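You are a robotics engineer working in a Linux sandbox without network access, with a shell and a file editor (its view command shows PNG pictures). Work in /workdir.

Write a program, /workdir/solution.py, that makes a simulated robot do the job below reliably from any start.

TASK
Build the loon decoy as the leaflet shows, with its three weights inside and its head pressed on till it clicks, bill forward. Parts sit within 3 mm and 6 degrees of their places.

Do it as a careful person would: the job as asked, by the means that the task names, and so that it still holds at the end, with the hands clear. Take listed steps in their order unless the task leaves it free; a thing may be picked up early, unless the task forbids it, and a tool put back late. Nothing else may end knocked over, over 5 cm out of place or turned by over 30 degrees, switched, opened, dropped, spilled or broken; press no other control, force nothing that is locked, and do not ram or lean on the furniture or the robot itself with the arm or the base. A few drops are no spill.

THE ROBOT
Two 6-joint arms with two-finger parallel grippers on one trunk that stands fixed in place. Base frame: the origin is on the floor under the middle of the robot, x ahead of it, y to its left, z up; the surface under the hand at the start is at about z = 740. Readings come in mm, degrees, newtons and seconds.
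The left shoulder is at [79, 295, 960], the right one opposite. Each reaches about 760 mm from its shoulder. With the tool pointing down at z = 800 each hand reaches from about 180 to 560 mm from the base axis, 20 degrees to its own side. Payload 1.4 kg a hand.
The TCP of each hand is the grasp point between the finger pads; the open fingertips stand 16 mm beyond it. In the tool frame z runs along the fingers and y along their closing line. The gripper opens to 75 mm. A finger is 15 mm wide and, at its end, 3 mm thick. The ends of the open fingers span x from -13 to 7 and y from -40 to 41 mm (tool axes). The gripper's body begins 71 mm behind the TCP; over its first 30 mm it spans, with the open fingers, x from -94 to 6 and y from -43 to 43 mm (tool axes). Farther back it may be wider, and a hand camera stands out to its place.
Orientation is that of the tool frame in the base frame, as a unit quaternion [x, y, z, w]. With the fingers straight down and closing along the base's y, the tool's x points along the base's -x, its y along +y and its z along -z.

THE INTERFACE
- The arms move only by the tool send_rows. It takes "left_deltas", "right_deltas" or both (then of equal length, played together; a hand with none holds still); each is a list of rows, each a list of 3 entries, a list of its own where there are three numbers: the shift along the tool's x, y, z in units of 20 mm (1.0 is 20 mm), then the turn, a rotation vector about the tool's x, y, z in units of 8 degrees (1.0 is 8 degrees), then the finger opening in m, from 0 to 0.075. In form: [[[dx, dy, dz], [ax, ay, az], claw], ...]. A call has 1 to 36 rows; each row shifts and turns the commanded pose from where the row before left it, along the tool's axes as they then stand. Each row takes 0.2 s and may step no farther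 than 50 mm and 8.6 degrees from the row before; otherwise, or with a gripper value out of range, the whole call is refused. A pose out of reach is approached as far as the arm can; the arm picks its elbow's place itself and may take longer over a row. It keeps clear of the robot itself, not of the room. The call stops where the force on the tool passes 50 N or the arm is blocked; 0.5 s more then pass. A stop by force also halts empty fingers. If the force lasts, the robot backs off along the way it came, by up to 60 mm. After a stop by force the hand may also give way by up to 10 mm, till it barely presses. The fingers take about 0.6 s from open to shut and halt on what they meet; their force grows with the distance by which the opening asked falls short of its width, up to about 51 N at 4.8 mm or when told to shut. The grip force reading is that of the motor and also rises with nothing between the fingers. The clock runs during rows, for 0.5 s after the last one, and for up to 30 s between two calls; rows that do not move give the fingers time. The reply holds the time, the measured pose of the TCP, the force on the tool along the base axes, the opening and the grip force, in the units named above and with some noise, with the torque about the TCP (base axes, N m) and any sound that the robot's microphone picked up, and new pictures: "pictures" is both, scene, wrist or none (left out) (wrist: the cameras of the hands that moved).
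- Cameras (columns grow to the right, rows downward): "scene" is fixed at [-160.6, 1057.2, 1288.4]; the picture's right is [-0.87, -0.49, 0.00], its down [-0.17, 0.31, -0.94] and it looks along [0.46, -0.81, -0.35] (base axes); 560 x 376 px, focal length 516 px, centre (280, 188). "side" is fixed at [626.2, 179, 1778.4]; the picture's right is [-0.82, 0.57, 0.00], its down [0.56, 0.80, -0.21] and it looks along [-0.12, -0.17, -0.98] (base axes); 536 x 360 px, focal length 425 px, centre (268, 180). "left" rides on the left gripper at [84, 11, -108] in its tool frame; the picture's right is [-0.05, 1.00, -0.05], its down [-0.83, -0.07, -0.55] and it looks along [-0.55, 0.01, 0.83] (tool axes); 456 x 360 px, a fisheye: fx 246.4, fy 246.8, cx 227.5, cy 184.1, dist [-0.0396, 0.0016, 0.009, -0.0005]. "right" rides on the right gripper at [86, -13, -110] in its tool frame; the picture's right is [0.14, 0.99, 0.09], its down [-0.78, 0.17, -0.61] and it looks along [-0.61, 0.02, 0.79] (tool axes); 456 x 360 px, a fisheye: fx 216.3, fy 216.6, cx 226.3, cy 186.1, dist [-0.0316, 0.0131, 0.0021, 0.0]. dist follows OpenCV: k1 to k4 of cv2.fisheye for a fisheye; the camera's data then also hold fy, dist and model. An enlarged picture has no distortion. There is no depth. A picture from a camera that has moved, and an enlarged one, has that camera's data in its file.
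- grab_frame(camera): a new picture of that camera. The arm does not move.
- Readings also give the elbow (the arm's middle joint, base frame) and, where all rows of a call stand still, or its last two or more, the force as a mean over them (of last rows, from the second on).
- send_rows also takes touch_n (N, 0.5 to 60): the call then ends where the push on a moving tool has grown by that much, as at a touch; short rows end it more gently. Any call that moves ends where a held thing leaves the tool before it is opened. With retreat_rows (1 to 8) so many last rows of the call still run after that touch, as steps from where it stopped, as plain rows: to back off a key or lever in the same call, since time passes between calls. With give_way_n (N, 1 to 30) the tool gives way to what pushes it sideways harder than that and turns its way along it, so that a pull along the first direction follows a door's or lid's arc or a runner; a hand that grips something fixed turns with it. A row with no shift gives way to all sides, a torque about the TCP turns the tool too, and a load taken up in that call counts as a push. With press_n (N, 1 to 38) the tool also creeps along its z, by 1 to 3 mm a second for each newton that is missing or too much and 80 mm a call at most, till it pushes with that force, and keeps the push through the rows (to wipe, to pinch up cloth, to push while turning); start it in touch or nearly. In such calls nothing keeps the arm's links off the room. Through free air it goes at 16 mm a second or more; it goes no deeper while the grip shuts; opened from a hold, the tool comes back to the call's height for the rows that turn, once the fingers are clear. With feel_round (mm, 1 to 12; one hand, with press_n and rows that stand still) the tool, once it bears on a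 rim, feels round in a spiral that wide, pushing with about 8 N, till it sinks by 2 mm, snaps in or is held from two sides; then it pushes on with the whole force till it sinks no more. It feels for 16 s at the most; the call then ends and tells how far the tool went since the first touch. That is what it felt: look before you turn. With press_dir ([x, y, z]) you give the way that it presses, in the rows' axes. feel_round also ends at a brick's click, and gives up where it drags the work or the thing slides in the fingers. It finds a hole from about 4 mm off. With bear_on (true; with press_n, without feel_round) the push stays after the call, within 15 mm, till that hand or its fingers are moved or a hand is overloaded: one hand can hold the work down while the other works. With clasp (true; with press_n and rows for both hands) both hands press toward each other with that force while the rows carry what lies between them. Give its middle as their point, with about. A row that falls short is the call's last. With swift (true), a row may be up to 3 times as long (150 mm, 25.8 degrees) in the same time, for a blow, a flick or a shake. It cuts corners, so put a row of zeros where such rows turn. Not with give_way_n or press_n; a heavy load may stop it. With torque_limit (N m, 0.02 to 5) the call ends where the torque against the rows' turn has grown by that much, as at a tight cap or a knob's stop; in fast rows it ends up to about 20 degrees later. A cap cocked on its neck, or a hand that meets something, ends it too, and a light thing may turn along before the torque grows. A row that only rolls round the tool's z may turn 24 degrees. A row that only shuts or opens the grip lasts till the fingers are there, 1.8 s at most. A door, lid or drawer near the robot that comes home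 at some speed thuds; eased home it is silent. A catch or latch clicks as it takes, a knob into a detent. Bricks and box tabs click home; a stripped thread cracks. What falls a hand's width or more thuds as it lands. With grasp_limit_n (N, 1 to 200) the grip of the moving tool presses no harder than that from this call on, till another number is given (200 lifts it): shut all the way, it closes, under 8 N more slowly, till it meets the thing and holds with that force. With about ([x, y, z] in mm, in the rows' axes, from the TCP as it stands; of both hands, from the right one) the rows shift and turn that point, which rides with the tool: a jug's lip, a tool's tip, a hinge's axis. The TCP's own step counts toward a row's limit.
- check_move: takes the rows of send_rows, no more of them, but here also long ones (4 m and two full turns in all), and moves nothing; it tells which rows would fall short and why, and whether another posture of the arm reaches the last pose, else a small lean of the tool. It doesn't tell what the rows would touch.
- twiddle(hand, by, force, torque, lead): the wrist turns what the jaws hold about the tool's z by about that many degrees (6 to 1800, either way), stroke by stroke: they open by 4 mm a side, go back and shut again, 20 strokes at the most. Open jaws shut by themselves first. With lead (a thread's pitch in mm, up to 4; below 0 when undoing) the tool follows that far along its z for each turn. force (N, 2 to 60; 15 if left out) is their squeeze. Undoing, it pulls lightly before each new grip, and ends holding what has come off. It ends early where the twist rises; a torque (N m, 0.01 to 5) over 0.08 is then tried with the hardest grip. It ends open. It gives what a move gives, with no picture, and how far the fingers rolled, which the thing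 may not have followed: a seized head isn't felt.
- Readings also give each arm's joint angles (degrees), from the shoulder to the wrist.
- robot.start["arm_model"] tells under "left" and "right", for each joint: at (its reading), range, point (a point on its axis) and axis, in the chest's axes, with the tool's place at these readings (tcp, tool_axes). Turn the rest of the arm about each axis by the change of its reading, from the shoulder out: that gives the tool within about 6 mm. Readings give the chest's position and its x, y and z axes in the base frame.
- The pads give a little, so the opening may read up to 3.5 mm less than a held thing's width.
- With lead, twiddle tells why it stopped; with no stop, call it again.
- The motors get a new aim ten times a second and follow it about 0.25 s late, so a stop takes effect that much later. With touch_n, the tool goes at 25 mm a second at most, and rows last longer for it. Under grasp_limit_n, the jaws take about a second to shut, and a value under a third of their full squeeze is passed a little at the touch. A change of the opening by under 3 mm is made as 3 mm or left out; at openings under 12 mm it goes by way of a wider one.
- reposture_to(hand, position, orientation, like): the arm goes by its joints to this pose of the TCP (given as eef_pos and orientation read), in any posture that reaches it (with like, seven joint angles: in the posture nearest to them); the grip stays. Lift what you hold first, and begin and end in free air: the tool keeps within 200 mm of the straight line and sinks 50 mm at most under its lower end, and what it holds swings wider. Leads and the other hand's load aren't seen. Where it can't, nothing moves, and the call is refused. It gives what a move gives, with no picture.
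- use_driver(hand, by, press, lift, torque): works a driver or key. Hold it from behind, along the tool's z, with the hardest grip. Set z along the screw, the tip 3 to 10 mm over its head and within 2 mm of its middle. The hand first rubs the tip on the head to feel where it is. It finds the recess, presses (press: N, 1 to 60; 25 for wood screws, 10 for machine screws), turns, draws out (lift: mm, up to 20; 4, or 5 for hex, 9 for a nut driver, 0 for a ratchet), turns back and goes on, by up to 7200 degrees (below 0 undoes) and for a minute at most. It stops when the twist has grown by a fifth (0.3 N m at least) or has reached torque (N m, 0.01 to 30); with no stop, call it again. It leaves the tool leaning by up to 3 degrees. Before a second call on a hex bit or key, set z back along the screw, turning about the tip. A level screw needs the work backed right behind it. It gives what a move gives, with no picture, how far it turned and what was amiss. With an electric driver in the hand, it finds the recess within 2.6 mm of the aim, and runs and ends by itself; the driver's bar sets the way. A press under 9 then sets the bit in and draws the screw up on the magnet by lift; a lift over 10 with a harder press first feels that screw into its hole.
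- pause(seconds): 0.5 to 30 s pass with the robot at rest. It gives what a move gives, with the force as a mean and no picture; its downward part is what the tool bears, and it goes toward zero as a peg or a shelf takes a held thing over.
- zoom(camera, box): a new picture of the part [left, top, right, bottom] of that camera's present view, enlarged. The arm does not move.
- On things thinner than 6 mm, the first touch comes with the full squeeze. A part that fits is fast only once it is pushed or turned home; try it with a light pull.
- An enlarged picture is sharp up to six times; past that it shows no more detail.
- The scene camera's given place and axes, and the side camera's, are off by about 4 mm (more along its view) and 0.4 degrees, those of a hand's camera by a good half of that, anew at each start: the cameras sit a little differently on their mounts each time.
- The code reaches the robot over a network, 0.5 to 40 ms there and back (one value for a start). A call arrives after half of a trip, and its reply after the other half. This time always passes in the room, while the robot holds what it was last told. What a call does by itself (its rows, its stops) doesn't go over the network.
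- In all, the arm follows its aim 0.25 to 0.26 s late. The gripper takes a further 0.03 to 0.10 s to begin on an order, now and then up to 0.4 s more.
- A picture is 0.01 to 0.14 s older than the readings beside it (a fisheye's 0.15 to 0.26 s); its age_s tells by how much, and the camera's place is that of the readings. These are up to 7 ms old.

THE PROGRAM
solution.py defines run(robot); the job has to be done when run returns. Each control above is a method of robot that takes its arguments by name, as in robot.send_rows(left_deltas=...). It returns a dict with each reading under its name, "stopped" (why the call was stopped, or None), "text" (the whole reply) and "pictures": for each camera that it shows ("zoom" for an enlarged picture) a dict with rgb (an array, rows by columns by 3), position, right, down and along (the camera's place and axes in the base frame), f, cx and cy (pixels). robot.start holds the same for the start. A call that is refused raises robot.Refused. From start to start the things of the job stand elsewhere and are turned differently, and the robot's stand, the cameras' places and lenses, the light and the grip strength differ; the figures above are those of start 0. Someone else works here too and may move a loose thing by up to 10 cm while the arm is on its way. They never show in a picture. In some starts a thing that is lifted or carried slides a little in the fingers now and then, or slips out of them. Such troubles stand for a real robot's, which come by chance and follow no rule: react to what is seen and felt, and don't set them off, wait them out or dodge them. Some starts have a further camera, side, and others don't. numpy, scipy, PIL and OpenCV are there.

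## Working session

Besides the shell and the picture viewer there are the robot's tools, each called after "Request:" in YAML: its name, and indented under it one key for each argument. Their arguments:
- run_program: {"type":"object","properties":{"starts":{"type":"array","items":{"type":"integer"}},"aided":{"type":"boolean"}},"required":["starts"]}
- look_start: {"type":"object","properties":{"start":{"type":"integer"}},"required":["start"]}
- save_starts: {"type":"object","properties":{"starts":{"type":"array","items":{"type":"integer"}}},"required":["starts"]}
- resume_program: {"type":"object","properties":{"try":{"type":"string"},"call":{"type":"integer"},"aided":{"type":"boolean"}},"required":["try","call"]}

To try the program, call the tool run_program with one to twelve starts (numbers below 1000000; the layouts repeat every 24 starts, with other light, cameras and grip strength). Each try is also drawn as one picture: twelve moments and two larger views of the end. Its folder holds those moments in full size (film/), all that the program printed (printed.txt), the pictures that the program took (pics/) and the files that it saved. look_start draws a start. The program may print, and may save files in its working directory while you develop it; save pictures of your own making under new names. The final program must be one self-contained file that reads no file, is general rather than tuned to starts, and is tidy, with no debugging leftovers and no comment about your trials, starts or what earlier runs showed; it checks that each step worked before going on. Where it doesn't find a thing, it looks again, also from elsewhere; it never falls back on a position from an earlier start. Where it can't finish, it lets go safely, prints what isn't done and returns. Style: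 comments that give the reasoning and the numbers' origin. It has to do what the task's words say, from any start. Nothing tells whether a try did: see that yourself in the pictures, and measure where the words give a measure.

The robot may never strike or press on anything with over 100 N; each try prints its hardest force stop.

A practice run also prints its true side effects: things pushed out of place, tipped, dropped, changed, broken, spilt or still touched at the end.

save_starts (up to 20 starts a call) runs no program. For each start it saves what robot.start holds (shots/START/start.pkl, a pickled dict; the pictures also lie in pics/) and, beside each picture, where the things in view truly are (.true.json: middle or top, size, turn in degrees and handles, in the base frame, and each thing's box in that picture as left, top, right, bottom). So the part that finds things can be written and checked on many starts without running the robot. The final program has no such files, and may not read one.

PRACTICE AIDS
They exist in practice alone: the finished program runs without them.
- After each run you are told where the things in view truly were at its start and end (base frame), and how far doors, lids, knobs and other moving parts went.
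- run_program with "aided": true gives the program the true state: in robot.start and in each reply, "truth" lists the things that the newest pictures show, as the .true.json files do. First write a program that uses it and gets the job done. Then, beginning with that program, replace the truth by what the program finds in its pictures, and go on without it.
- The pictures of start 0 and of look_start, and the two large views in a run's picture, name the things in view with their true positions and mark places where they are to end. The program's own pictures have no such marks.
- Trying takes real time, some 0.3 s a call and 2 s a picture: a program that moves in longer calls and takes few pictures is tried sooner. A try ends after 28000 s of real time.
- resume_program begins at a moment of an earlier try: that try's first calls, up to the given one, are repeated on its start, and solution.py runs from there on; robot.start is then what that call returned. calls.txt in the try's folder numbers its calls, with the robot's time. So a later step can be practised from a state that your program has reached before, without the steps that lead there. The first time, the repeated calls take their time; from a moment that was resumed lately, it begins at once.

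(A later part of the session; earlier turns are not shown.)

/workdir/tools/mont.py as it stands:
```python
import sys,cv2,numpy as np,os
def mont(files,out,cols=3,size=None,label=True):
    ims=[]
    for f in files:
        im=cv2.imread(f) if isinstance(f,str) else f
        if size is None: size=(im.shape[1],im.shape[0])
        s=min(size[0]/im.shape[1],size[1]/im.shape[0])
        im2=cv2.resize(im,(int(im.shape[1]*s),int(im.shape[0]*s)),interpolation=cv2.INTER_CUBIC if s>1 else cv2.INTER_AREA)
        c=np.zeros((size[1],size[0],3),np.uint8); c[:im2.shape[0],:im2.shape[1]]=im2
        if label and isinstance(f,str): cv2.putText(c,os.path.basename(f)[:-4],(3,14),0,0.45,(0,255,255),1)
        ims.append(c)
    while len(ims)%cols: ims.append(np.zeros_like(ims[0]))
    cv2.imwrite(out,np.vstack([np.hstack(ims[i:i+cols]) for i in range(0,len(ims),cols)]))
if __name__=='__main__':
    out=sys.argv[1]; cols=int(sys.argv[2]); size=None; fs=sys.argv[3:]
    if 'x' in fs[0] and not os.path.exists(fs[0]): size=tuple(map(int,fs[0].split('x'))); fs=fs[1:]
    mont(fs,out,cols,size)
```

View /workdir/v/a.png

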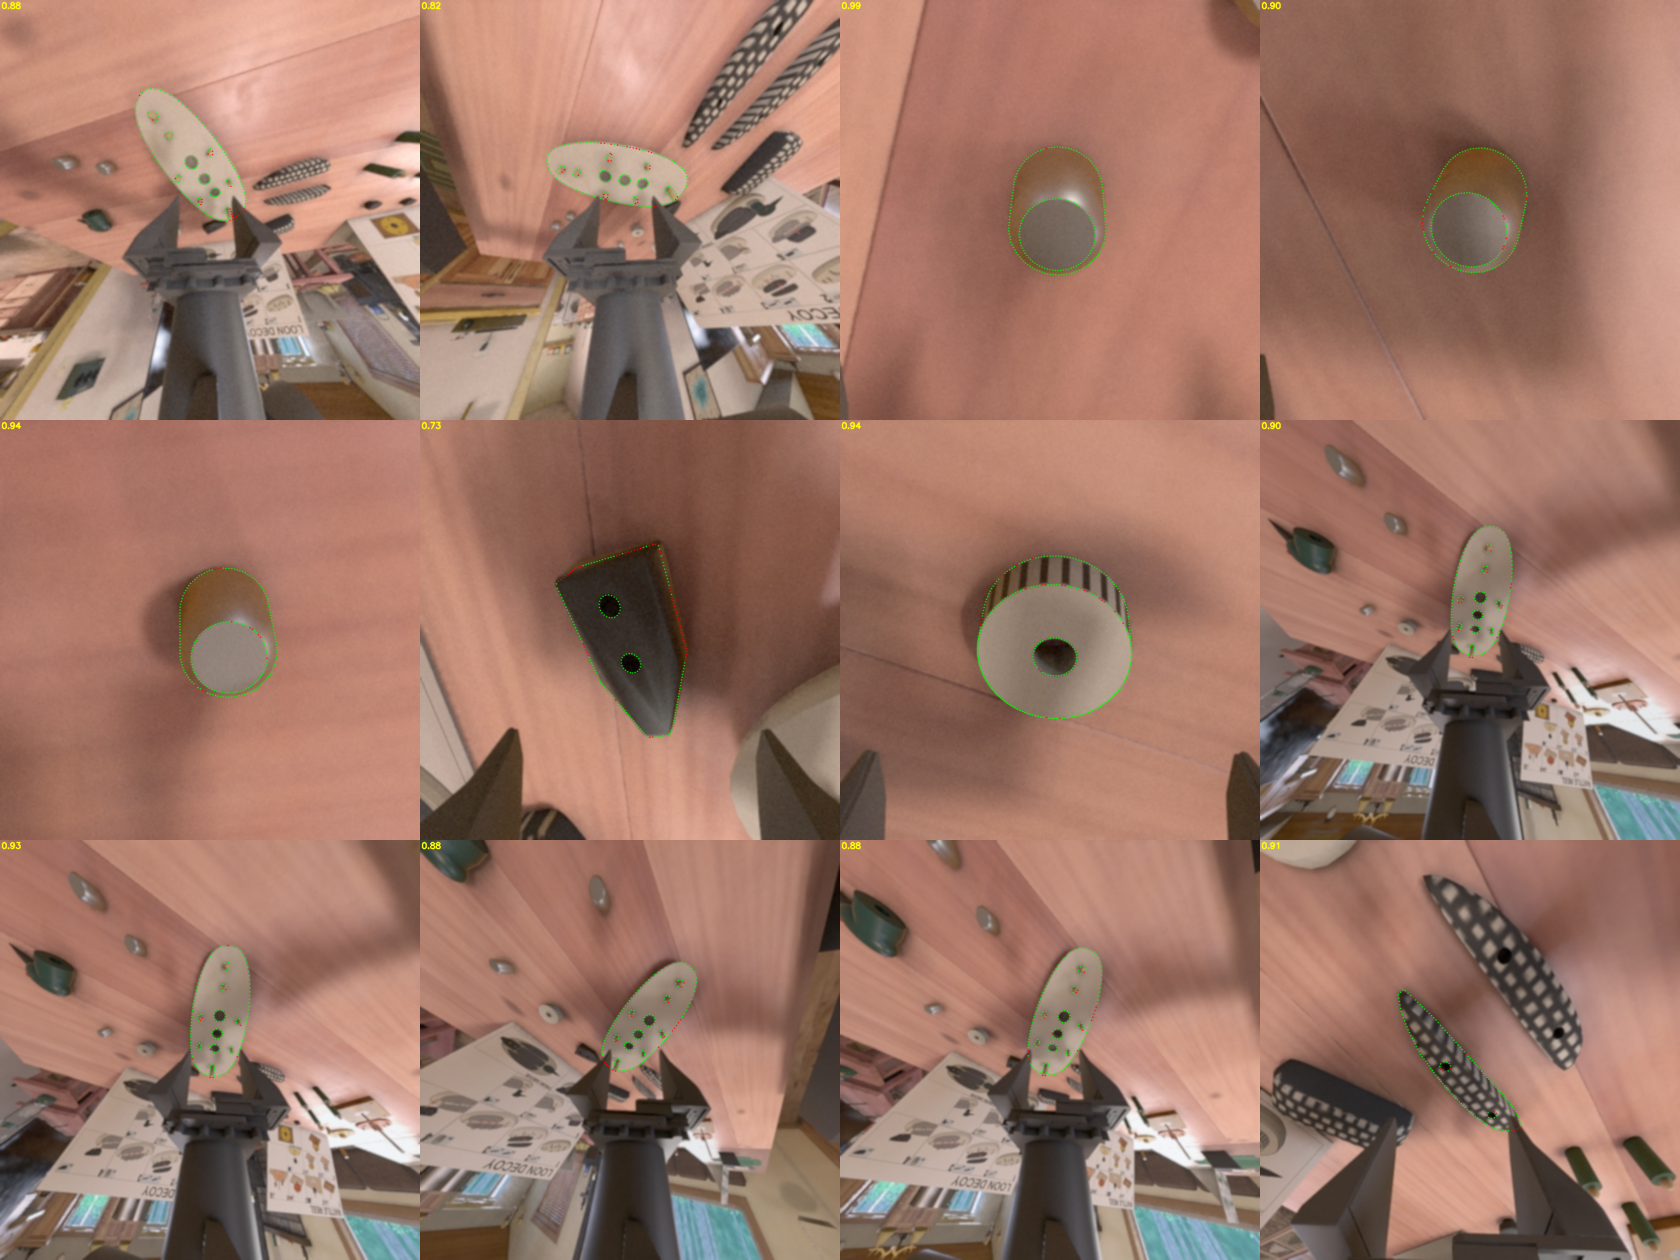

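```bash
cd /workdir && ls -R src exp tools && cat src/10_geom.py src/20_shapes.py
```

```text
exp:
armerr.pkl
base0.py
collect.py
kin.py
old.py
shape_back.json
shape_collar.json
shape_finger.json
shape_head.json
shape_hull.json
shape_tail.json
shape_weight.json
shape_wing.json

src:
10_geom.py
20_shapes.py
30_vision.py

tools:
armerr.py
dev.py
mont.py
shapefit.py
summ.py
summ2.py
import itertools

import cv2
import numpy as np
from scipy import ndimage
from scipy.spatial import ConvexHull
from scipy.spatial.transform import Rotation

# ---------------------------------------------------------------------------
# Geometry. Lengths are in mm; a pose is a 4 x 4 matrix.
# ---------------------------------------------------------------------------
X, Y, Z = np.eye(3)
inv = np.linalg.inv


def norm(v):
    return np.linalg.norm(v, axis=-1)


def unit(v):
    v = np.asarray(v, float)
    return v / np.maximum(norm(v), 1e-12)[..., None]


def dot(a, b):
    return np.sum(a * b, axis=-1)


def rot(vector):
    return Rotation.from_rotvec(vector).as_matrix()


def rotvec(R):
    return Rotation.from_matrix(R).as_rotvec()


def pose(R=np.eye(3), p=(0, 0, 0)):
    """A pose, or a stack of poses, from rotations and positions."""
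    R, p = np.asarray(R, float), np.asarray(p, float)
    T = np.zeros(np.broadcast_shapes(R.shape[:-2], p.shape[:-1]) + (4, 4))
    T[..., :3, :3], T[..., :3, 3], T[..., 3, 3] = R, p, 1
    return T


def turn(axis, degrees):
    return pose(rot(np.multiply.outer(np.radians(degrees), axis)))


def shift(p):
    return pose(p=p)


def apply(T, points):
    return points @ T[:3, :3].T + T[:3, 3]


def spin(v, axis, angle):
    """Vectors v turned about a unit axis by angles in radians."""
    c, s = np.cos(angle)[..., None], np.sin(angle)[..., None]
    return v * c + np.cross(axis, v) * s + axis * dot(axis, v)[..., None] * (1 - c)


def angle_about(axis, a, b):
    return np.arctan2(dot(axis, np.cross(a, b)), dot(a, b) - dot(a, axis) * dot(b, axis))


def degrees_between(a, b):
    return np.degrees(np.arccos(np.clip(dot(unit(a), unit(b)), -1, 1)))


def nudged(T, step, pivot):
    """T after a step (shift, rotation vector) given in T's own axes about a pivot of its own."""
    R = rot(step[3:])
    return T @ pose(R, step[:3] + pivot - R @ pivot)


def step_between(A, B, pivot):
    """The step that nudged() needs to get from A to B."""
    M = inv(A) @ B
    return np.r_[apply(M, pivot) - pivot, rotvec(M[:3, :3])]


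def spread(mm, degrees, axes=np.eye(3)):
    """Covariance of a step, from standard deviations along and about the columns of axes."""
    both = np.kron(np.eye(2), axes)
    sigma = np.r_[np.broadcast_to(mm, 3), np.radians(np.broadcast_to(degrees, 3))]
    return both @ np.diag(sigma ** 2) @ both.T


# ---------------------------------------------------------------------------
# Shapes: convex solids, whose outlines show in a picture, and rims (edges on a face).
# ---------------------------------------------------------------------------
# How the inside of an edge looks against its outside.
DARK, CHECKED, PALE, SHADED, STEEL = range(5)


class Solid:
    def __init__(self, points, tone, traced=True):
        self.points, self.tone, self.traced = np.asarray(points, float), tone, traced
        self.planes = np.unique(ConvexHull(self.points).equations.round(4), axis=0)
        self.centre = (self.points.min(0) + self.points.max(0)) / 2
        self.radius = norm(self.points - self.centre).max()

    def outline(self, eye):
        """Indices of the points on the outline seen from eye, clockwise in the picture."""
        ahead = unit(self.centre - eye)
        right = unit(np.cross(ahead, X if abs(ahead[0]) < 0.8 else Y))
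        q = (self.points - eye) @ np.array([right, np.cross(ahead, right), ahead]).T
        flat = 1000 * q[:, :2] / np.maximum(q[:, 2:], 1)
        return cv2.convexHull(flat.astype(np.float32), returnPoints=False)[:, 0]

    def entry(self, eye, rays, grow):
        """Distance at which unit rays from eye enter the solid grown by some mm; inf on a miss."""
        out = np.full(len(rays), np.inf)
        near = norm(np.cross(rays, self.centre - eye)) < self.radius + grow
        if near.any():
            rate = rays[near] @ self.planes[:, :3].T
            t = (grow - self.planes @ np.r_[eye, 1]) / np.where(rate == 0, 1e-9, rate)
            first = np.where(rate < 0, t, 0).max(1)
            out[near] = np.where(first < np.where(rate >= 0, t, np.inf).min(1), first, np.inf)
        return out

    def distance(self, points):
        """About how far points lie outside the solid; below zero inside."""
        return (points @ self.planes[:, :3].T + self.planes[:, 3]).max(-1)


class Rim:
    def __init__(self, points, tone, normal=Z):
        self.points, self.tone, self.normal = np.asarray(points, float), tone, normal

    def outline(self, eye):
        """As Solid.outline; a rim seen at a grazing angle or from behind has none."""
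        sight = unit(eye - self.points.mean(0))
        if dot(sight, self.normal) < 0.25:
            return np.zeros(0, int)
        winding = np.cross(self.points, np.roll(self.points, -1, 0)).sum(0)
        return np.arange(len(self.points))[::-1 if dot(winding, sight) > 0 else 1]


class Shape:
    def __init__(self, solids, rims=()):
        self.solids, self.rims = list(solids), list(rims)
        self.points = np.vstack([s.points for s in self.solids])
        self.centre = (self.points.min(0) + self.points.max(0)) / 2
        self.radius = norm(self.points - self.centre).max()

    def moved(self, T):
        return Shape([Solid(apply(T, s.points), s.tone, s.traced) for s in self.solids],
                     [Rim(apply(T, r.points), r.tone, unit(T[:3, :3] @ r.normal))
                      for r in self.rims])

    def __add__(self, other):
        return Shape(self.solids + other.solids, self.rims + other.rims)


def circle(r, z, x=0.0, y=0.0, n=24):
    a = np.arange(n) * 2 * np.pi / n
    return np.c_[x + r * np.cos(a), y + r * np.sin(a), np.full(n, float(z))]


def lathe(profile, x=0.0, y=0.0, n=24):
    """Points of an upright turned body, from (radius, height) pairs."""
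    return np.vstack([circle(r, z, x, y, n) for r, z in profile])


def oval(z, length, width, power, taper=0.0, n=48):
    """A superellipse with these half axes, narrower toward +x by taper."""
    c, s, _ = circle(1, 0, n=n).T
    x = np.sign(c) * np.abs(c) ** (2 / power)
    y = np.sign(s) * np.abs(s) ** (2 / power) * (1 - taper * x)
    return np.c_[length * x, width * y, np.full(n, float(z))]


def box(xs, ys, zs):
    return np.array(list(itertools.product(xs, ys, zs)), float)


# The kit's dimensions, measured from enlarged pictures of its parts. In each part's frame x runs
# aft and z up from the face on which it is to sit.
DECK = 41.0
WELLS = (-36.0, 2.0, 40.0)
WELL_DEPTH = 14.0
NECK = -95.0


def make_hull():
    deck = oval(DECK, 134.9, 56.7, 2.34, 0.13)
    belly = [oval(z, a, b, 2.34, 0.13) for z, a, b in ((0, 95, 41), (12, 124, 52), (25, 133, 55))]
    small = [(4, DECK), (4, DECK + 15.8), (2.3, DECK + 17.8)]
    pegs = [lathe(small, x, y, 12) for x, y in
            ((-30, 36.6), (-30, -36.6), (35, 36.6), (35, -36.6), (87, 0), (112, 0))]
    pegs.append(lathe([(5.9, DECK), (5.9, DECK + 33.4), (3.6, DECK + 36)], NECK, 0, 16))
    return Shape([Solid(np.vstack(belly + [deck]), PALE, False)] + [Solid(p, SHADED) for p in pegs],
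                 [Rim(deck, PALE)] + [Rim(circle(11.4, DECK, x), SHADED) for x in WELLS])


def make_wing(side):
    """side is the sign of y on the curved edge; the flat edge faces the hull's middle."""
    x, y = np.array([(-80.5, 3.1), (-80.5, 8.7), (-79, 13.7), (-74, 19.6), (-66, 26.4), (-55, 29.4),
                     (-40, 31.8), (-22, 32), (0, 31.1), (20, 28.7), (40, 25.2), (60, 18),
                     (72, 12.2), (81.7, 4.7), (81.7, 2.6), (70, 1.5), (50, 0), (-55, 0),
                     (-70, 1.2)]).T
    layers = [np.c_[x * long + aft, side * (y * wide - 16.5), np.full(len(x), z)]
              for z, long, aft, wide in ((0, 1, 0, 1), (14.3, 1, 0, 1), (19.9, 0.97, -0.2, 0.88),
                                         (24.3, 0.85, -1.7, 0.56))]
    return Shape([Solid(np.vstack(layers), CHECKED)],
                 [Rim(circle(4.4, 24.1, hole, -2.9 * side), SHADED) for hole in (-44.9, 20.1)])


def make_back():
    layers = ((0, 68.8, 20.6), (20.2, 68.8, 20.6), (35, 59.7, 20.8), (41, 50.9, 17.9),
              (45.1, 37.6, 12))
    return Shape([Solid(np.vstack([oval(*layer, 6.5) for layer in layers]), CHECKED)])


def make_tail():
    sections = ((-36.8, 18.45, 0.9, 22.3), (-35.9, 19.35, 0, 23.2), (9.2, 19.35, 0, 18.8),
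                (40.5, 6.2, 11.5, 19.8), (41.4, 5.3, 12.4, 18.9))
    points = [box([x], [a - w, w - a], [low + b, high - b])
              for x, w, low, high in sections for a, b in ((0, 0.9), (0.9, 0))]
    return Shape([Solid(np.vstack(points), DARK)],
                 [Rim(circle(4.45, 22.7, -23.2), SHADED), Rim(circle(4.45, 21.4, 1.8), SHADED)])


def make_head():
    a = np.radians(np.arange(-80, 81, 16))
    skull = lathe(zip(np.cos(a), np.sin(a)), n=20)[:, ::-1] * [33.4, 19, 19.7] + [-8.9, 0, 50.2]
    bill = lathe([(9.1, -34), (5.9, -60), (1.1, -86.7)], n=12)[:, ::-1] + [0, 0, 47.9]
    neck = lathe([(19.1, 0), (19.1, 20.3), (15.3, 48)], n=32)
    return Shape([Solid(p, DARK) for p in (neck, skull, bill)], [Rim(circle(6.5, 0), SHADED, -Z)])


SHAPES = {
    "hull": make_hull(), "wing+": make_wing(1), "wing-": make_wing(-1), "back": make_back(),
    "tail": make_tail(), "head": make_head(),
    "weight": Shape([Solid(lathe([(8.5, 0), (11, 2.5), (11, 24.3), (8.5, 27)]), STEEL)],
                    [Rim(circle(8.5, 27), STEEL), Rim(circle(8.5, 0), STEEL, -Z)]),
    "collar": Shape([Solid(lathe([(22.6, 0), (22.6, 16)], n=36), STEEL)],
                    [Rim(circle(22.6, 16, n=36), PALE), Rim(circle(6.45, 16), SHADED)]),
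}
```

```bash
cd /workdir && cat src/30_vision.py && cat tools/dev.py
```

```text
# ---------------------------------------------------------------------------
# Fitting a shape to a picture. Poses here are in the camera's frame.
# ---------------------------------------------------------------------------
class View:
    """A picture with its camera."""

    def __init__(self, picture):
        self.rgb = cv2.GaussianBlur(np.asarray(picture["rgb"], np.float32), (0, 0), 0.7)
        self.size = np.array(self.rgb.shape[1::-1])
        axes = np.array([picture["right"], picture["down"], picture["along"]]).T
        self.pose = pose(rot(rotvec(axes)), picture["position"])
        self.f = np.array([picture["f"], picture.get("fy", picture["f"])])
        self.middle = np.array([picture["cx"], picture["cy"]])
        self.dist = picture["dist"] if picture.get("model") == "fisheye" else None

    def project(self, points):
        """Pixel indices (column, row) of points in the camera's frame."""
        if self.dist is None:
            return points[..., :2] / np.maximum(points[..., 2:], 1) * self.f + self.middle - 0.5
        angle = np.arctan2(norm(points[..., :2]), points[..., 2])
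        bent = angle * np.polyval(np.r_[self.dist[::-1], 1], angle ** 2)
        return unit(points[..., :2]) * bent[..., None] * self.f + self.middle - 0.5

    def shows(self, points, margin=3):
        uv = self.project(points)
        inside = np.all((uv > margin) & (uv < self.size - 1 - margin), axis=-1)
        # A fisheye's corners are black beyond about 63 degrees off its axis.
        return inside & (unit(points)[..., 2] > 0.46)

    def scale(self, point):
        """Pixels per mm at a point in the camera's frame."""
        return self.f[0] / (max(point[2], 1) if self.dist is None else norm(point))


class Trace:
    """Samples along those edges of a shape that should be visible, with their picture normals.

    others lists (shape, pose) of the things that may hide them or stand behind them.
    """

    def __init__(self, view, shape, T, others=(), pixels=3.0):
        eye = inv(T)[:3, 3]
        self.scale = view.scale(apply(T, shape.centre))
        self.spacing = pixels / self.scale
        lines = [s for s in shape.solids if s.traced] + shape.rims
        points, ahead, owner = [], [], []
        for k, line in enumerate(lines):
            loop = line.points[line.outline(eye)]
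            if len(loop):
                loop = np.vstack([loop, loop[:1]])
                seen = unit(loop - eye) * norm(shape.centre - eye)
                run = np.r_[0, np.cumsum(norm(np.diff(seen, axis=0)))]
                at = np.arange(self.spacing / 2, run[-1], self.spacing)
                for store, where in ((points, at), (ahead, at + 0.02 * self.spacing)):
                    store.append(np.array([np.interp(where, run, c) for c in loop.T]).T)
                owner += [k] * len(at)
        self.points, self.owner = np.vstack(points), np.array(owner, int)
        self.tone = np.array([line.tone for line in lines])[self.owner]
        seen = apply(T, self.points)
        self.uv = view.project(seen)
        along = unit(view.project(apply(T, np.vstack(ahead))) - self.uv)
        self.normal = np.c_[along[:, 1], -along[:, 0]]

        # An edge is of no use where it is hidden, or dark against something dark.
        rays, depth = unit(seen), norm(seen)
        self.visible = np.ones(len(seen), bool)
        for other, pose_, grow in [(shape, T, -0.1)] + [(s, P, 1.2) for s, P in others]:
            other_eye, other_rays = inv(pose_)[:3, 3], rays @ pose_[:3, :3]
            for solid in other.solids:
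                entry = solid.entry(other_eye, other_rays, grow)
                if grow < 0 and solid.traced:
                    entry[self.owner == lines.index(solid)] = np.inf
                self.visible &= entry > depth - 2.5
                if solid.tone in (DARK, CHECKED):
                    self.visible &= np.isinf(entry) | (self.tone > CHECKED)
            if grow < 0:
                self.whole = max(self.visible.sum(), 1)
        self.visible &= view.shows(seen)

    def responses(self, view, reach):
        """Edge contrast along each sample's normal, in half pixels out to +-reach."""
        offsets = np.arange(-2 * reach - 2, 2 * reach + 3) / 2
        at = (self.uv[:, None] + self.normal[:, None] * offsets[:, None]).astype(np.float32)
        ribbon = cv2.remap(view.rgb, at, None, cv2.INTER_LINEAR, borderMode=cv2.BORDER_REPLICATE)
        # White checks and stripes are under 9 mm long: wipe them out along the edge.
        for k in np.unique(self.owner[self.tone == CHECKED]):
            rows = self.owner == k
            size = int(10 / self.spacing) + 1
            ribbon[rows] = ndimage.grey_opening(ribbon[rows], size=(size, 1, 1), mode="wrap")
        change = ribbon[:, 4:] - ribbon[:, :-4]
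        level = ndimage.maximum_filter1d(ribbon, 15, axis=1)[:, 2:-2] + 12
        return offsets[2:-2], contrast(change / level, self.tone[:, None])


def contrast(change, tone):
    """Edge strength (1 is a clear edge) from the relative outward change of red, green, blue.

    Dark parts stand out from wood and hull in red; the pale ones stand out from wood in blue.
    Steel mirrors its surroundings, so any change counts.
    """
    red, blue = change[..., 0], change[..., 2]
    return np.select([tone <= CHECKED, tone == PALE, tone == SHADED],
                     [red / 0.25, -blue / 0.15, blue / 0.15], norm(change) / 0.2)


class Fit:
    """A shape's pose from its edges, starting at T, with a prior (mean, covariance of a step).

    support is the share of the visible edge that was found, shown the share of the whole edge
    that is visible, and weight the information that the picture gives about a step from pose.
    """

    def __init__(self, view, shape, T, prior, others=(), reaches=(8, 4, 2)):
        mean, stiffness = prior[0], inv(prior[1])
        self.pose, self.support, self.shown, self.weight = T, 0.0, 0.0, np.zeros((6, 6))
        for reach in reaches:
            trace = self.trace = Trace(view, shape, self.pose, others)
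            use = trace.visible
            if use.sum() < 10:
                self.support, self.found = 0.0, np.zeros(use.sum())
                return
            offset, strength = peaks(*trace.responses(view, reach))
            offset, strength = offset[use], np.clip(strength[use], 0, 1) ** 2
            points, uv, normal = trace.points[use], trace.uv[use], trace.normal[use]

            def across(P):
                return dot(view.project(apply(P, points)) - uv, normal)

            J = np.array([across(nudged(self.pose, 1e-4 * e, shape.centre))
                          for e in np.eye(6)]).T / 1e-4
            # Each sample pulls toward the edges near it; "near" shrinks from round to round.
            for sigma in np.geomspace(reach / 2, max(reach / 5, 0.5), 5):
                miss = offset - across(self.pose)[:, None]
                pull = strength * np.exp(-0.5 * (miss / sigma) ** 2)
                pull /= pull.sum(1, keepdims=True) + 0.15
                # Neighbouring samples err together, so each counts as good to 2 sigma only.
                self.weight = (J.T * pull.sum(1)) @ J / (2 * sigma) ** 2
                push = J.T @ dot(pull, miss) / (2 * sigma) ** 2
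                push += stiffness @ step_between(self.pose, mean, shape.centre)
                step = np.linalg.solve(self.weight + stiffness, push)
                self.pose = nudged(self.pose, step, shape.centre)
            miss = offset - across(self.pose)[:, None]
            close = np.abs(miss) < max(0.9, 0.45 * trace.scale)
            self.found = (np.clip(4 * strength, 0, 1) * close).max(1)
            self.support, self.shown = self.found.mean(), use.sum() / trace.whole


def peaks(offsets, response, count=4):
    """Places and heights of the highest local maxima of each row."""
    before, here, after = response[:, :-2], response[:, 1:-1], response[:, 2:]
    height = np.where((here > before) & (here >= after) & (here > 0), here, 0)
    place = offsets[1:-1] + 0.25 * np.clip(
        (after - before) / np.maximum(2 * here - before - after, 1e-6), -1, 1)
    best = np.argsort(-height, axis=1)[:, :count]
    return np.take_along_axis(place, best, 1), np.take_along_axis(height, best, 1)


def slide(view, shape, guesses, mm, others=()):
    """Slides each guessed pose up to mm across the picture to where its edges match best.

    Returns (score, pose) pairs, best first. The picture is shrunk so that the search is coarse.
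    """
    centre = apply(guesses[0], shape.centre)
    scale = view.scale(centre)
    shrink = min(1.0, np.clip(28 / shape.radius, 0.42, 1.3) / scale)
    small = cv2.resize(view.rgb, None, fx=shrink, fy=shrink, interpolation=cv2.INTER_AREA)
    size = int(10 * scale * shrink) | 1
    disc = cv2.getStructuringElement(cv2.MORPH_ELLIPSE, (size, size))
    slopes = []
    for image in (small, cv2.morphologyEx(small, cv2.MORPH_OPEN, disc)):
        image = cv2.GaussianBlur(image, (0, 0), 0.8)
        level = cv2.dilate(image, np.ones((5, 5), np.uint8)) + 12
        slopes.append([cv2.Sobel(image, -1, *d) / 3.2 / level for d in ((1, 0), (0, 1))])
    n = int(mm * scale * shrink) + 1
    slopes = np.pad(np.array(slopes), ((0, 0), (0, 0), (n, n + 1), (n, n + 1), (0, 0)))
    grid = np.mgrid[-n:n + 1, -n:n + 1]
    nearness = 1 - 0.1 * (grid ** 2).sum(0) / n ** 2
    sideways = np.linalg.svd(centre[None])[2][1:]
    per_mm = view.project(centre + sideways) - view.project(centre)
    out = []
    for T in guesses:
        trace = Trace(view, shape, T, others, pixels=3 / shrink)
        use = np.flatnonzero(trace.visible)
        score = np.zeros(nearness.shape)
        for i in use:
            u, v = np.rint((trace.uv[i] + 0.5) * shrink - 0.5).astype(int)
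            dx, dy = slopes[int(trace.tone[i] == CHECKED), :, v:v + 2 * n + 1, u:u + 2 * n + 1]
            nx, ny = trace.normal[i]
            across = contrast(dx * nx + dy * ny, trace.tone[i])
            along = np.abs(contrast(dy * nx - dx * ny, trace.tone[i]))
            score += np.clip(across - along, 0, 1)
        score *= nearness / max(len(use), 0.4 * trace.whole)
        row, column = np.unravel_index(score.argmax(), score.shape)
        move = np.linalg.solve(per_mm.T, (np.array([column, row]) - n) / shrink) @ sideways
        out.append((score.max(), shift(move) @ T))
    return sorted(out, key=lambda pair: -pair[0])


import sys,pickle,glob,os,time
sys.path.insert(0,'/workdir/tools')
from mont import mont
for f in sorted(glob.glob('/workdir/src/[1-8]*.py')): exec(compile(open(f).read(),f,'exec'))
np.set_printoptions(precision=2,suppress=True,linewidth=200)
def draw(view,fits,g=.7,up=2,text='',crop=False):
    im=(255*(np.clip(view.rgb[:,:,::-1],0,255)/255.)**g).astype(np.uint8)
    im=cv2.resize(im,None,fx=up,fy=up,interpolation=cv2.INTER_CUBIC); A=[]
    for f in fits:
        t=getattr(f,'trace',f); uv=t.uv[t.visible]; fo=getattr(f,'found',None); A.append(t.uv)
        for i,p in enumerate(uv):
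            c=(255,255,0) if fo is None else (0,255,0) if fo[i]>.5 else (0,0,255)
            cv2.circle(im,tuple((((p+.5)*up-.5)*8).astype(int)),7,c,-1,cv2.LINE_AA,3)
    if crop and A:
        A=np.vstack(A)*up; a=np.clip(A.min(0)-25,0,np.array(im.shape[1::-1])-20).astype(int); b=np.maximum(A.max(0)+25,a+20).astype(int); im=im[a[1]:b[1],a[0]:b[0]].copy()
    cv2.putText(im,text,(3,18),0,.6,(0,255,255),2)
    return im
STARTS=[2,3,6,7,9,11,17,23]
def load(s): return pickle.load(open(f'/workdir/runs/007_start{s}/log.pkl','rb'))
```

```bash
cd /workdir && cat exp/base0.py exp/kin.py exp/collect.py tools/armerr.py
```

```text
import numpy as np, cv2, pickle
from scipy.spatial.transform import Rotation as Rot
def rot(v): return Rot.from_rotvec(v).as_matrix()
def rv(R): return Rot.from_matrix(R).as_rotvec()
def pose(R,p):
    T=np.eye(4); T[:3,:3]=R; T[:3,3]=p; return T
def Rz(d): return rot([0,0,np.radians(d)])
def Ry(d): return rot([0,np.radians(d),0])
def Rx(d): return rot([np.radians(d),0,0])
DOWN=np.diag([-1.,1,-1])
np.set_printoptions(precision=2,suppress=True,linewidth=200)
def proj(p,X):
    d=np.asarray(X,float)-p['position']
    c=np.array([d@p['right'],d@p['down'],d@p['along']])
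    if 'dist' in p:
        r=np.hypot(c[0],c[1]); th=np.arctan2(r,c[2]); k=p['dist']
        td=th*(1+k[0]*th**2+k[1]*th**4+k[2]*th**6+k[3]*th**8)
        return np.array([p['cx']+p['f']*td*c[0]/r,p['cy']+p['fy']*td*c[1]/r])
    return np.array([p['cx']+p['f']*c[0]/c[2],p['cy']+p['f']*c[1]/c[2]])
class Arm:
    def __init__(s,robot,name):
        s.robot=robot; s.name=name; s.read(robot.start); s.cmd=s.T.copy(); s.open=75
    def read(s,r):
        s.r=r
        s.T=pose(Rot.from_quat(r[s.name+'_orientation']).as_matrix(),r[s.name+'_eef_pos'])
        s.q=np.array(r[s.name+'_joint angles']); s.F=np.array(r[s.name+'_wrist_force']); s.w=r[s.name+'_grip_width']
    def go(s,T,step=25,turn=6,hold=0,**kw):
        A=s.cmd; w=rv(A[:3,:3].T@T[:3,:3]); d=T[:3,3]-A[:3,3]
        n=max(1,int(np.ceil(max(np.linalg.norm(d)/step,np.degrees(np.linalg.norm(w))/turn))))
        rows=[]
        for i in range(n):
            R=A[:3,:3]@rot(w*i/n)
            rows.append([list(map(float,R.T@d/n/20)),list(map(float,np.degrees(w)/n/8)),s.open/1000])
        rows+=[[[0,0,0],[0,0,0],s.open/1000]]*hold
        for i in range(0,len(rows),36):
            r=s.robot.send_rows(**{s.name+'_deltas':rows[i:i+36]},**kw)
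            s.read(r)
            if r['stopped']: print('STOP',r['stopped']); break
        s.cmd=T.copy()
        print(s.name,'t',r['time_s'],'cmd',T[:3,3],'err',s.T[:3,3]-T[:3,3],np.degrees(rv(s.T[:3,:3]@T[:3,:3].T)),'F',s.F,'q',s.q,'w',s.w)
        return r
def unit(v):
    v=np.asarray(v,float); return v/np.maximum(np.linalg.norm(v,axis=-1,keepdims=True),1e-12)
def dot(a,b): return np.sum(a*b,axis=-1)
def spin(v,axis,angle):
    angle=np.asarray(angle)[...,None]
    return v*np.cos(angle)+np.cross(axis,v)*np.sin(angle)+axis*dot(axis,v)[...,None]*(1-np.cos(angle))
def angle_about(axis,a,b):
    return np.arctan2(dot(axis,np.cross(a,b)),dot(a,b)-dot(a,axis)*dot(b,axis))
class Chain:
    USED=[0,1,3,4,5,6]
    def __init__(self,start,side):
        m=start['arm_model'][side]
        C=np.array(start['chest axes']).T; o=np.array(start['chest position'])
        self.at=np.array(m['at'])[self.USED]; self.range=np.array(m['range'])[self.USED]
        self.point=np.array(m['point'])[self.USED]@C.T+o
        self.axis=unit(np.array(m['axis'])[self.USED]@C.T)
        self.home=pose(Rot.from_matrix(C@np.array(m['tool_axes']).T).as_matrix(),C@m['tcp']+o)
        p,a=self.point,self.axis
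        self.wrist=p[5]+a[5]*dot(p[4]-p[5],a[5])
    def fk(self,q):
        T=np.eye(4)
        for p,a,d in zip(self.point,self.axis,np.radians(q-self.at)):
            R=rot(a*d); T=T@pose(R,p-R@p)
        return T@self.home
    def ik(self,T):
        p,a=self.point,self.axis; n=a[1]
        D=T[...,:3,:3]@self.home[:3,:3].T
        W=T[...,:3,3]+D@(self.wrist-self.home[:3,3])-p[0]
        d0=angle_about(a[0],self.wrist-p[0],W)
        W=p[0]+spin(W,a[0],-d0)
        roll=spin(D@a[5],a[0],-d0); ref=spin(D@a[4],a[0],-d0)
        lean=dot(n,np.cross(a[4],a[5]))
        d4=(np.arcsin(np.clip(dot(n,roll),-1,1))-np.arcsin(dot(n,a[5])))*np.sign(lean)
        pitch=angle_about(n,spin(a[5],a[4],d4),roll)
        d5=angle_about(a[5],a[4],spin(spin(ref,n,-pitch),a[4],-d4))
        V=W+spin(p[3]-self.wrist,n,pitch)-p[1]
        upper,fore=p[2]-p[1],p[3]-p[2]; lu,lf=np.linalg.norm(upper),np.linalg.norm(fore)
        r=np.linalg.norm(V,axis=-1); bend=angle_about(n,upper,fore)
        d2=np.sign(bend)*np.arccos(np.clip((r*r-lu*lu-lf*lf)/(2*lu*lf),-1,1))-bend
        d1=angle_about(n,upper+spin(fore,n,d2),V)
        q=self.at+np.degrees(np.stack([d0,d1,d2,pitch-d1-d2,d4,d5],-1))
        mid=self.range.mean(1); q=(q-mid+180)%360-180+mid
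        slack=np.minimum(q-self.range[:,0],self.range[:,1]-q)
        slack[...,2]=np.minimum(lu+lf-r,self.range[2,1]-q[...,2])
        return q,slack.min(-1)
def zoomat(robot,p,cam,X,half):
    u=proj(p,X); d=np.linalg.norm(np.array(X)-p['position']); H,W=p['rgb'].shape[:2]
    h=min(max(half*p['f']/d,H/12),H/2); w=h*W/H
    u=np.clip(u,[w,h],[W-w,H-h])
    return robot.zoom(camera=cam,box=[float(u[0]-w),float(u[1]-h),float(u[0]+w),float(u[1]+h)])['pictures']['zoom']
def jgo(A,q1,hold=2):
    c=A.chain; q0=c.ik(A.cmd)[0]; n=int(np.abs(q1-q0).max()/4)+1
    rows=[];T0=A.cmd
    for i in range(1,n+1):
        T1=c.fk(q0+(q1-q0)*i/n); M=np.linalg.inv(T0)@T1; T0=T1
        k=int(max(np.linalg.norm(M[:3,3])/45,np.degrees(np.linalg.norm(rv(M[:3,:3])))/8))+1
        w=rv(M[:3,:3])
        for j in range(k): rows.append([list(map(float,rot(w*j/k).T@M[:3,3]/20/k)),list(map(float,np.degrees(w)/8/k)),A.open/1000])
    rows+=[[[0,0,0],[0,0,0],A.open/1000]]*hold
    for i in range(0,len(rows),36):
        r=A.robot.send_rows(**{A.name+'_deltas':rows[i:i+36]}); A.read(r)
        if r['stopped']: print('STOP',r['stopped'])
    A.cmd=T0; T=T0
    print(A.name,'t',r['time_s'],'cmd',T[:3,3],'err',A.T[:3,3]-T[:3,3],np.degrees(rv(A.T[:3,:3]@T[:3,:3].T)),'F',A.F,'q',A.q)
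def run(robot):
    s=robot.start; R=Arm(robot,'right'); L=Arm(robot,'left'); rng=np.random.default_rng(int(s['left_eef_pos'][0]*10))
    for A in (R,L): A.chain=Chain(s,A.name)
    park=np.array([-75,0,100,70,90,0.])
    for A in (R,L): jgo(A,park)
    out=dict(start=s,fixed=[],wrist=[],full={},grip=[])
    tr={}
    for cam in ['scene','side']:
        r=robot.grab_frame(camera=cam); out['full'][cam]=r['pictures'][cam]
        for t in r['truth']: tr[(t['name'],tuple(t['centre']))]=t
    tr=list(tr.values()); out['truth']=tr
    parts=[t for t in tr if t['name'].split()[-1] in ('hull','wing','weight','back','tail','collar','head')]
    for t in parts:
        for cam in ['scene','side']:
            out['fixed'].append((t,cam,zoomat(robot,s['pictures'][cam],cam,t['centre'],max(t['size'])*.55)))
    z0=parts[0]['foot_top_z'][0]
    for A in (R,L):
        for t in parts:
            c=np.array(t['centre'])
            if (c[1]>0)!=(A is L) and 'hull' not in t['name']: continue
            for k in range(4 if 'hull' in t['name'] else 1):
                N=3000
                Rm=Rot.from_rotvec(np.c_[rng.normal(size=(N,2))*.3,np.zeros(N)]).as_matrix()@Rot.from_euler('z',rng.uniform(-180,180,N),degrees=True).as_matrix()@DOWN
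                T=np.tile(np.eye(4),(N,1,1)); T[:,:3,:3]=Rm; T[:,:3,3]=c+Rm@np.array([0,0,-85.])
                q,sl=A.chain.ik(T); cam=T@np.array([90,0,-108,1])
                cost=np.degrees(np.arccos(-Rm[:,2,2]))+1e3*(sl<6)+1e3*(cam[:,2]<z0+130)+rng.uniform(0,15,N)+30*(np.abs(q[:,5])>60)*(c[0]>560)
                i=cost.argmin()
                if cost[i]>500: continue
                up=T[i].copy(); up[:3,3]+=T[i][:3,2]*-40; qu,su=A.chain.ik(up)
                if su>1: jgo(A,qu,0)
                jgo(A,q[i])
                full=robot.grab_frame(camera=A.name)['pictures'][A.name]
                out['wrist'].append(dict(t=t,side=A.name,T=A.T,q=A.q,full=full,zoom=zoomat(robot,full,A.name,c,max(t['size'])*.5+25)))
                if su>1: jgo(A,qu,0)
        jgo(A,np.array([30,20,90,70,90,rng.uniform(-110,110)]))
        A.open=rng.choice([0,30,75]); A.go(A.cmd,hold=5)
        for cam in ['scene','side']:
            out['grip'].append(dict(side=A.name,T=A.T,q=A.q,w=A.w,zoom=zoomat(robot,s['pictures'][cam],cam,A.T[:3]@[0,0,-70,1],110)))
        out['grip'].append(dict(side=A.name,T=A.T,q=A.q,w=A.w,zoom=robot.grab_frame(camera=A.name)['pictures'][A.name]))
        jgo(A,park)
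    pickle.dump(out,open('log.pkl','wb'))
    print('\n'*3)
exec(open('/workdir/tools/dev.py').read())
sys.path.insert(0,'/workdir/exp'); import old
out=[];ims=[]
for s in STARTS:
    L=load(s)
    for w in L['wrist']:
        t=w['t']; name=t['name'].split()[-1]
        if name in('head',): continue
        G=shift([*t['centre'][:2],t['foot_top_z'][0]])@turn(Z,t['yaw'])@shift([-2.3*(name=='tail'),0,0])
        best=None
        for k in (['wing+','wing-'] if name=='wing' else [name]):
            sh=SHAPES[k]; v=View(w['full']); T=inv(v.pose)@G; cov=spread(15,4)
            T1=slide(v,sh,[shift(unit(T[:3,3])*d)@T@turn(Z,a) for a in (-5,0,5) for d in (-12,0,12)],35)[0][1]; f=Fit(v,sh,T1,(T,cov),reaches=(8,6,4,2))
            v=View(w['zoom']); f0=f; f=Fit(v,sh,f.pose,(T,cov),reaches=(8,6,4,2))
            if best is None or f.support>best.support: best=f; b0=f0
        C=G@inv(best.pose); E=C@inv(v.pose); Tt=E@w['T']
        out.append(dict(s=s,side=w['side'],name=name,T=w['T'],Tt=Tt,q=w['q'],sup=best.support,W=best.weight,G=G,cam=v.pose,P=best.pose,centre=sh.centre,chain=old.Chain(L['start'],w['side'])))
        if s in (3,17): print(s,w['side'][0],name,f'{best.support:.2f}',Tt[:3,3]-w['T'][:3,3],np.degrees(rotvec(E[:3,:3])),w['q'].round(),'fish-zoom',norm(step_between(b0.pose,best.pose,sh.centre)[:3]).round(1))
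        if s==17: ims.append(draw(v,[best],text=f'{best.support:.2f}'))
mont(ims[2:14],'/workdir/v/a.png',4,(420,420)); pickle.dump(out,open('/workdir/exp/armerr.pkl','wb'))
```

```bash
cd /workdir && python3 tools/mont.py v/a.png 2 start0/pics/000_scene.png start0/pics/000_side.png start0/pics/000_left.png start0/pics/000_right.png && cat tools/summ2.py | head -30 && ls shots | head -60 | tr '\n' ' ' && ls runs
```

```text
import json,glob,pickle,numpy as np,os
for s in sorted(map(int,os.listdir('shots'))):
    if s<24 and s>3: continue
    th={}
    for f in sorted(glob.glob(f'shots/{s}/pics/*.true.json')):
        for t in json.load(open(f))['things']:
            th[t['name']]=t
    st=pickle.load(open(f'shots/{s}/start.pkl','rb'))
    P=st['pictures']
    print(s,s%24,[(k,P[k]['f'],P[k]['rgb'].shape[:2]) for k in P],P['scene']['position'],P.get('side',{}).get('position'),th['decoy hull']['centre'],th['decoy hull']['size'],th['decoy hull']['yaw'],[th.get('decoy head',{}).get(k) for k in ('centre','yaw','tilt')])
0 1 10 100 1000 1001 1002 101 102 11 12 123456 13 14 15 16 17 18 19 2 20 20004 21 22 23 24 25 26 27 3 314159 4 48 49 5 500005 5003 6 7 72 777777 8 9 999998 002_start0
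004_start10
006_start21
007_start11
007_start17
007_start2
007_start23
007_start3
007_start6
007_start7
007_start9
```

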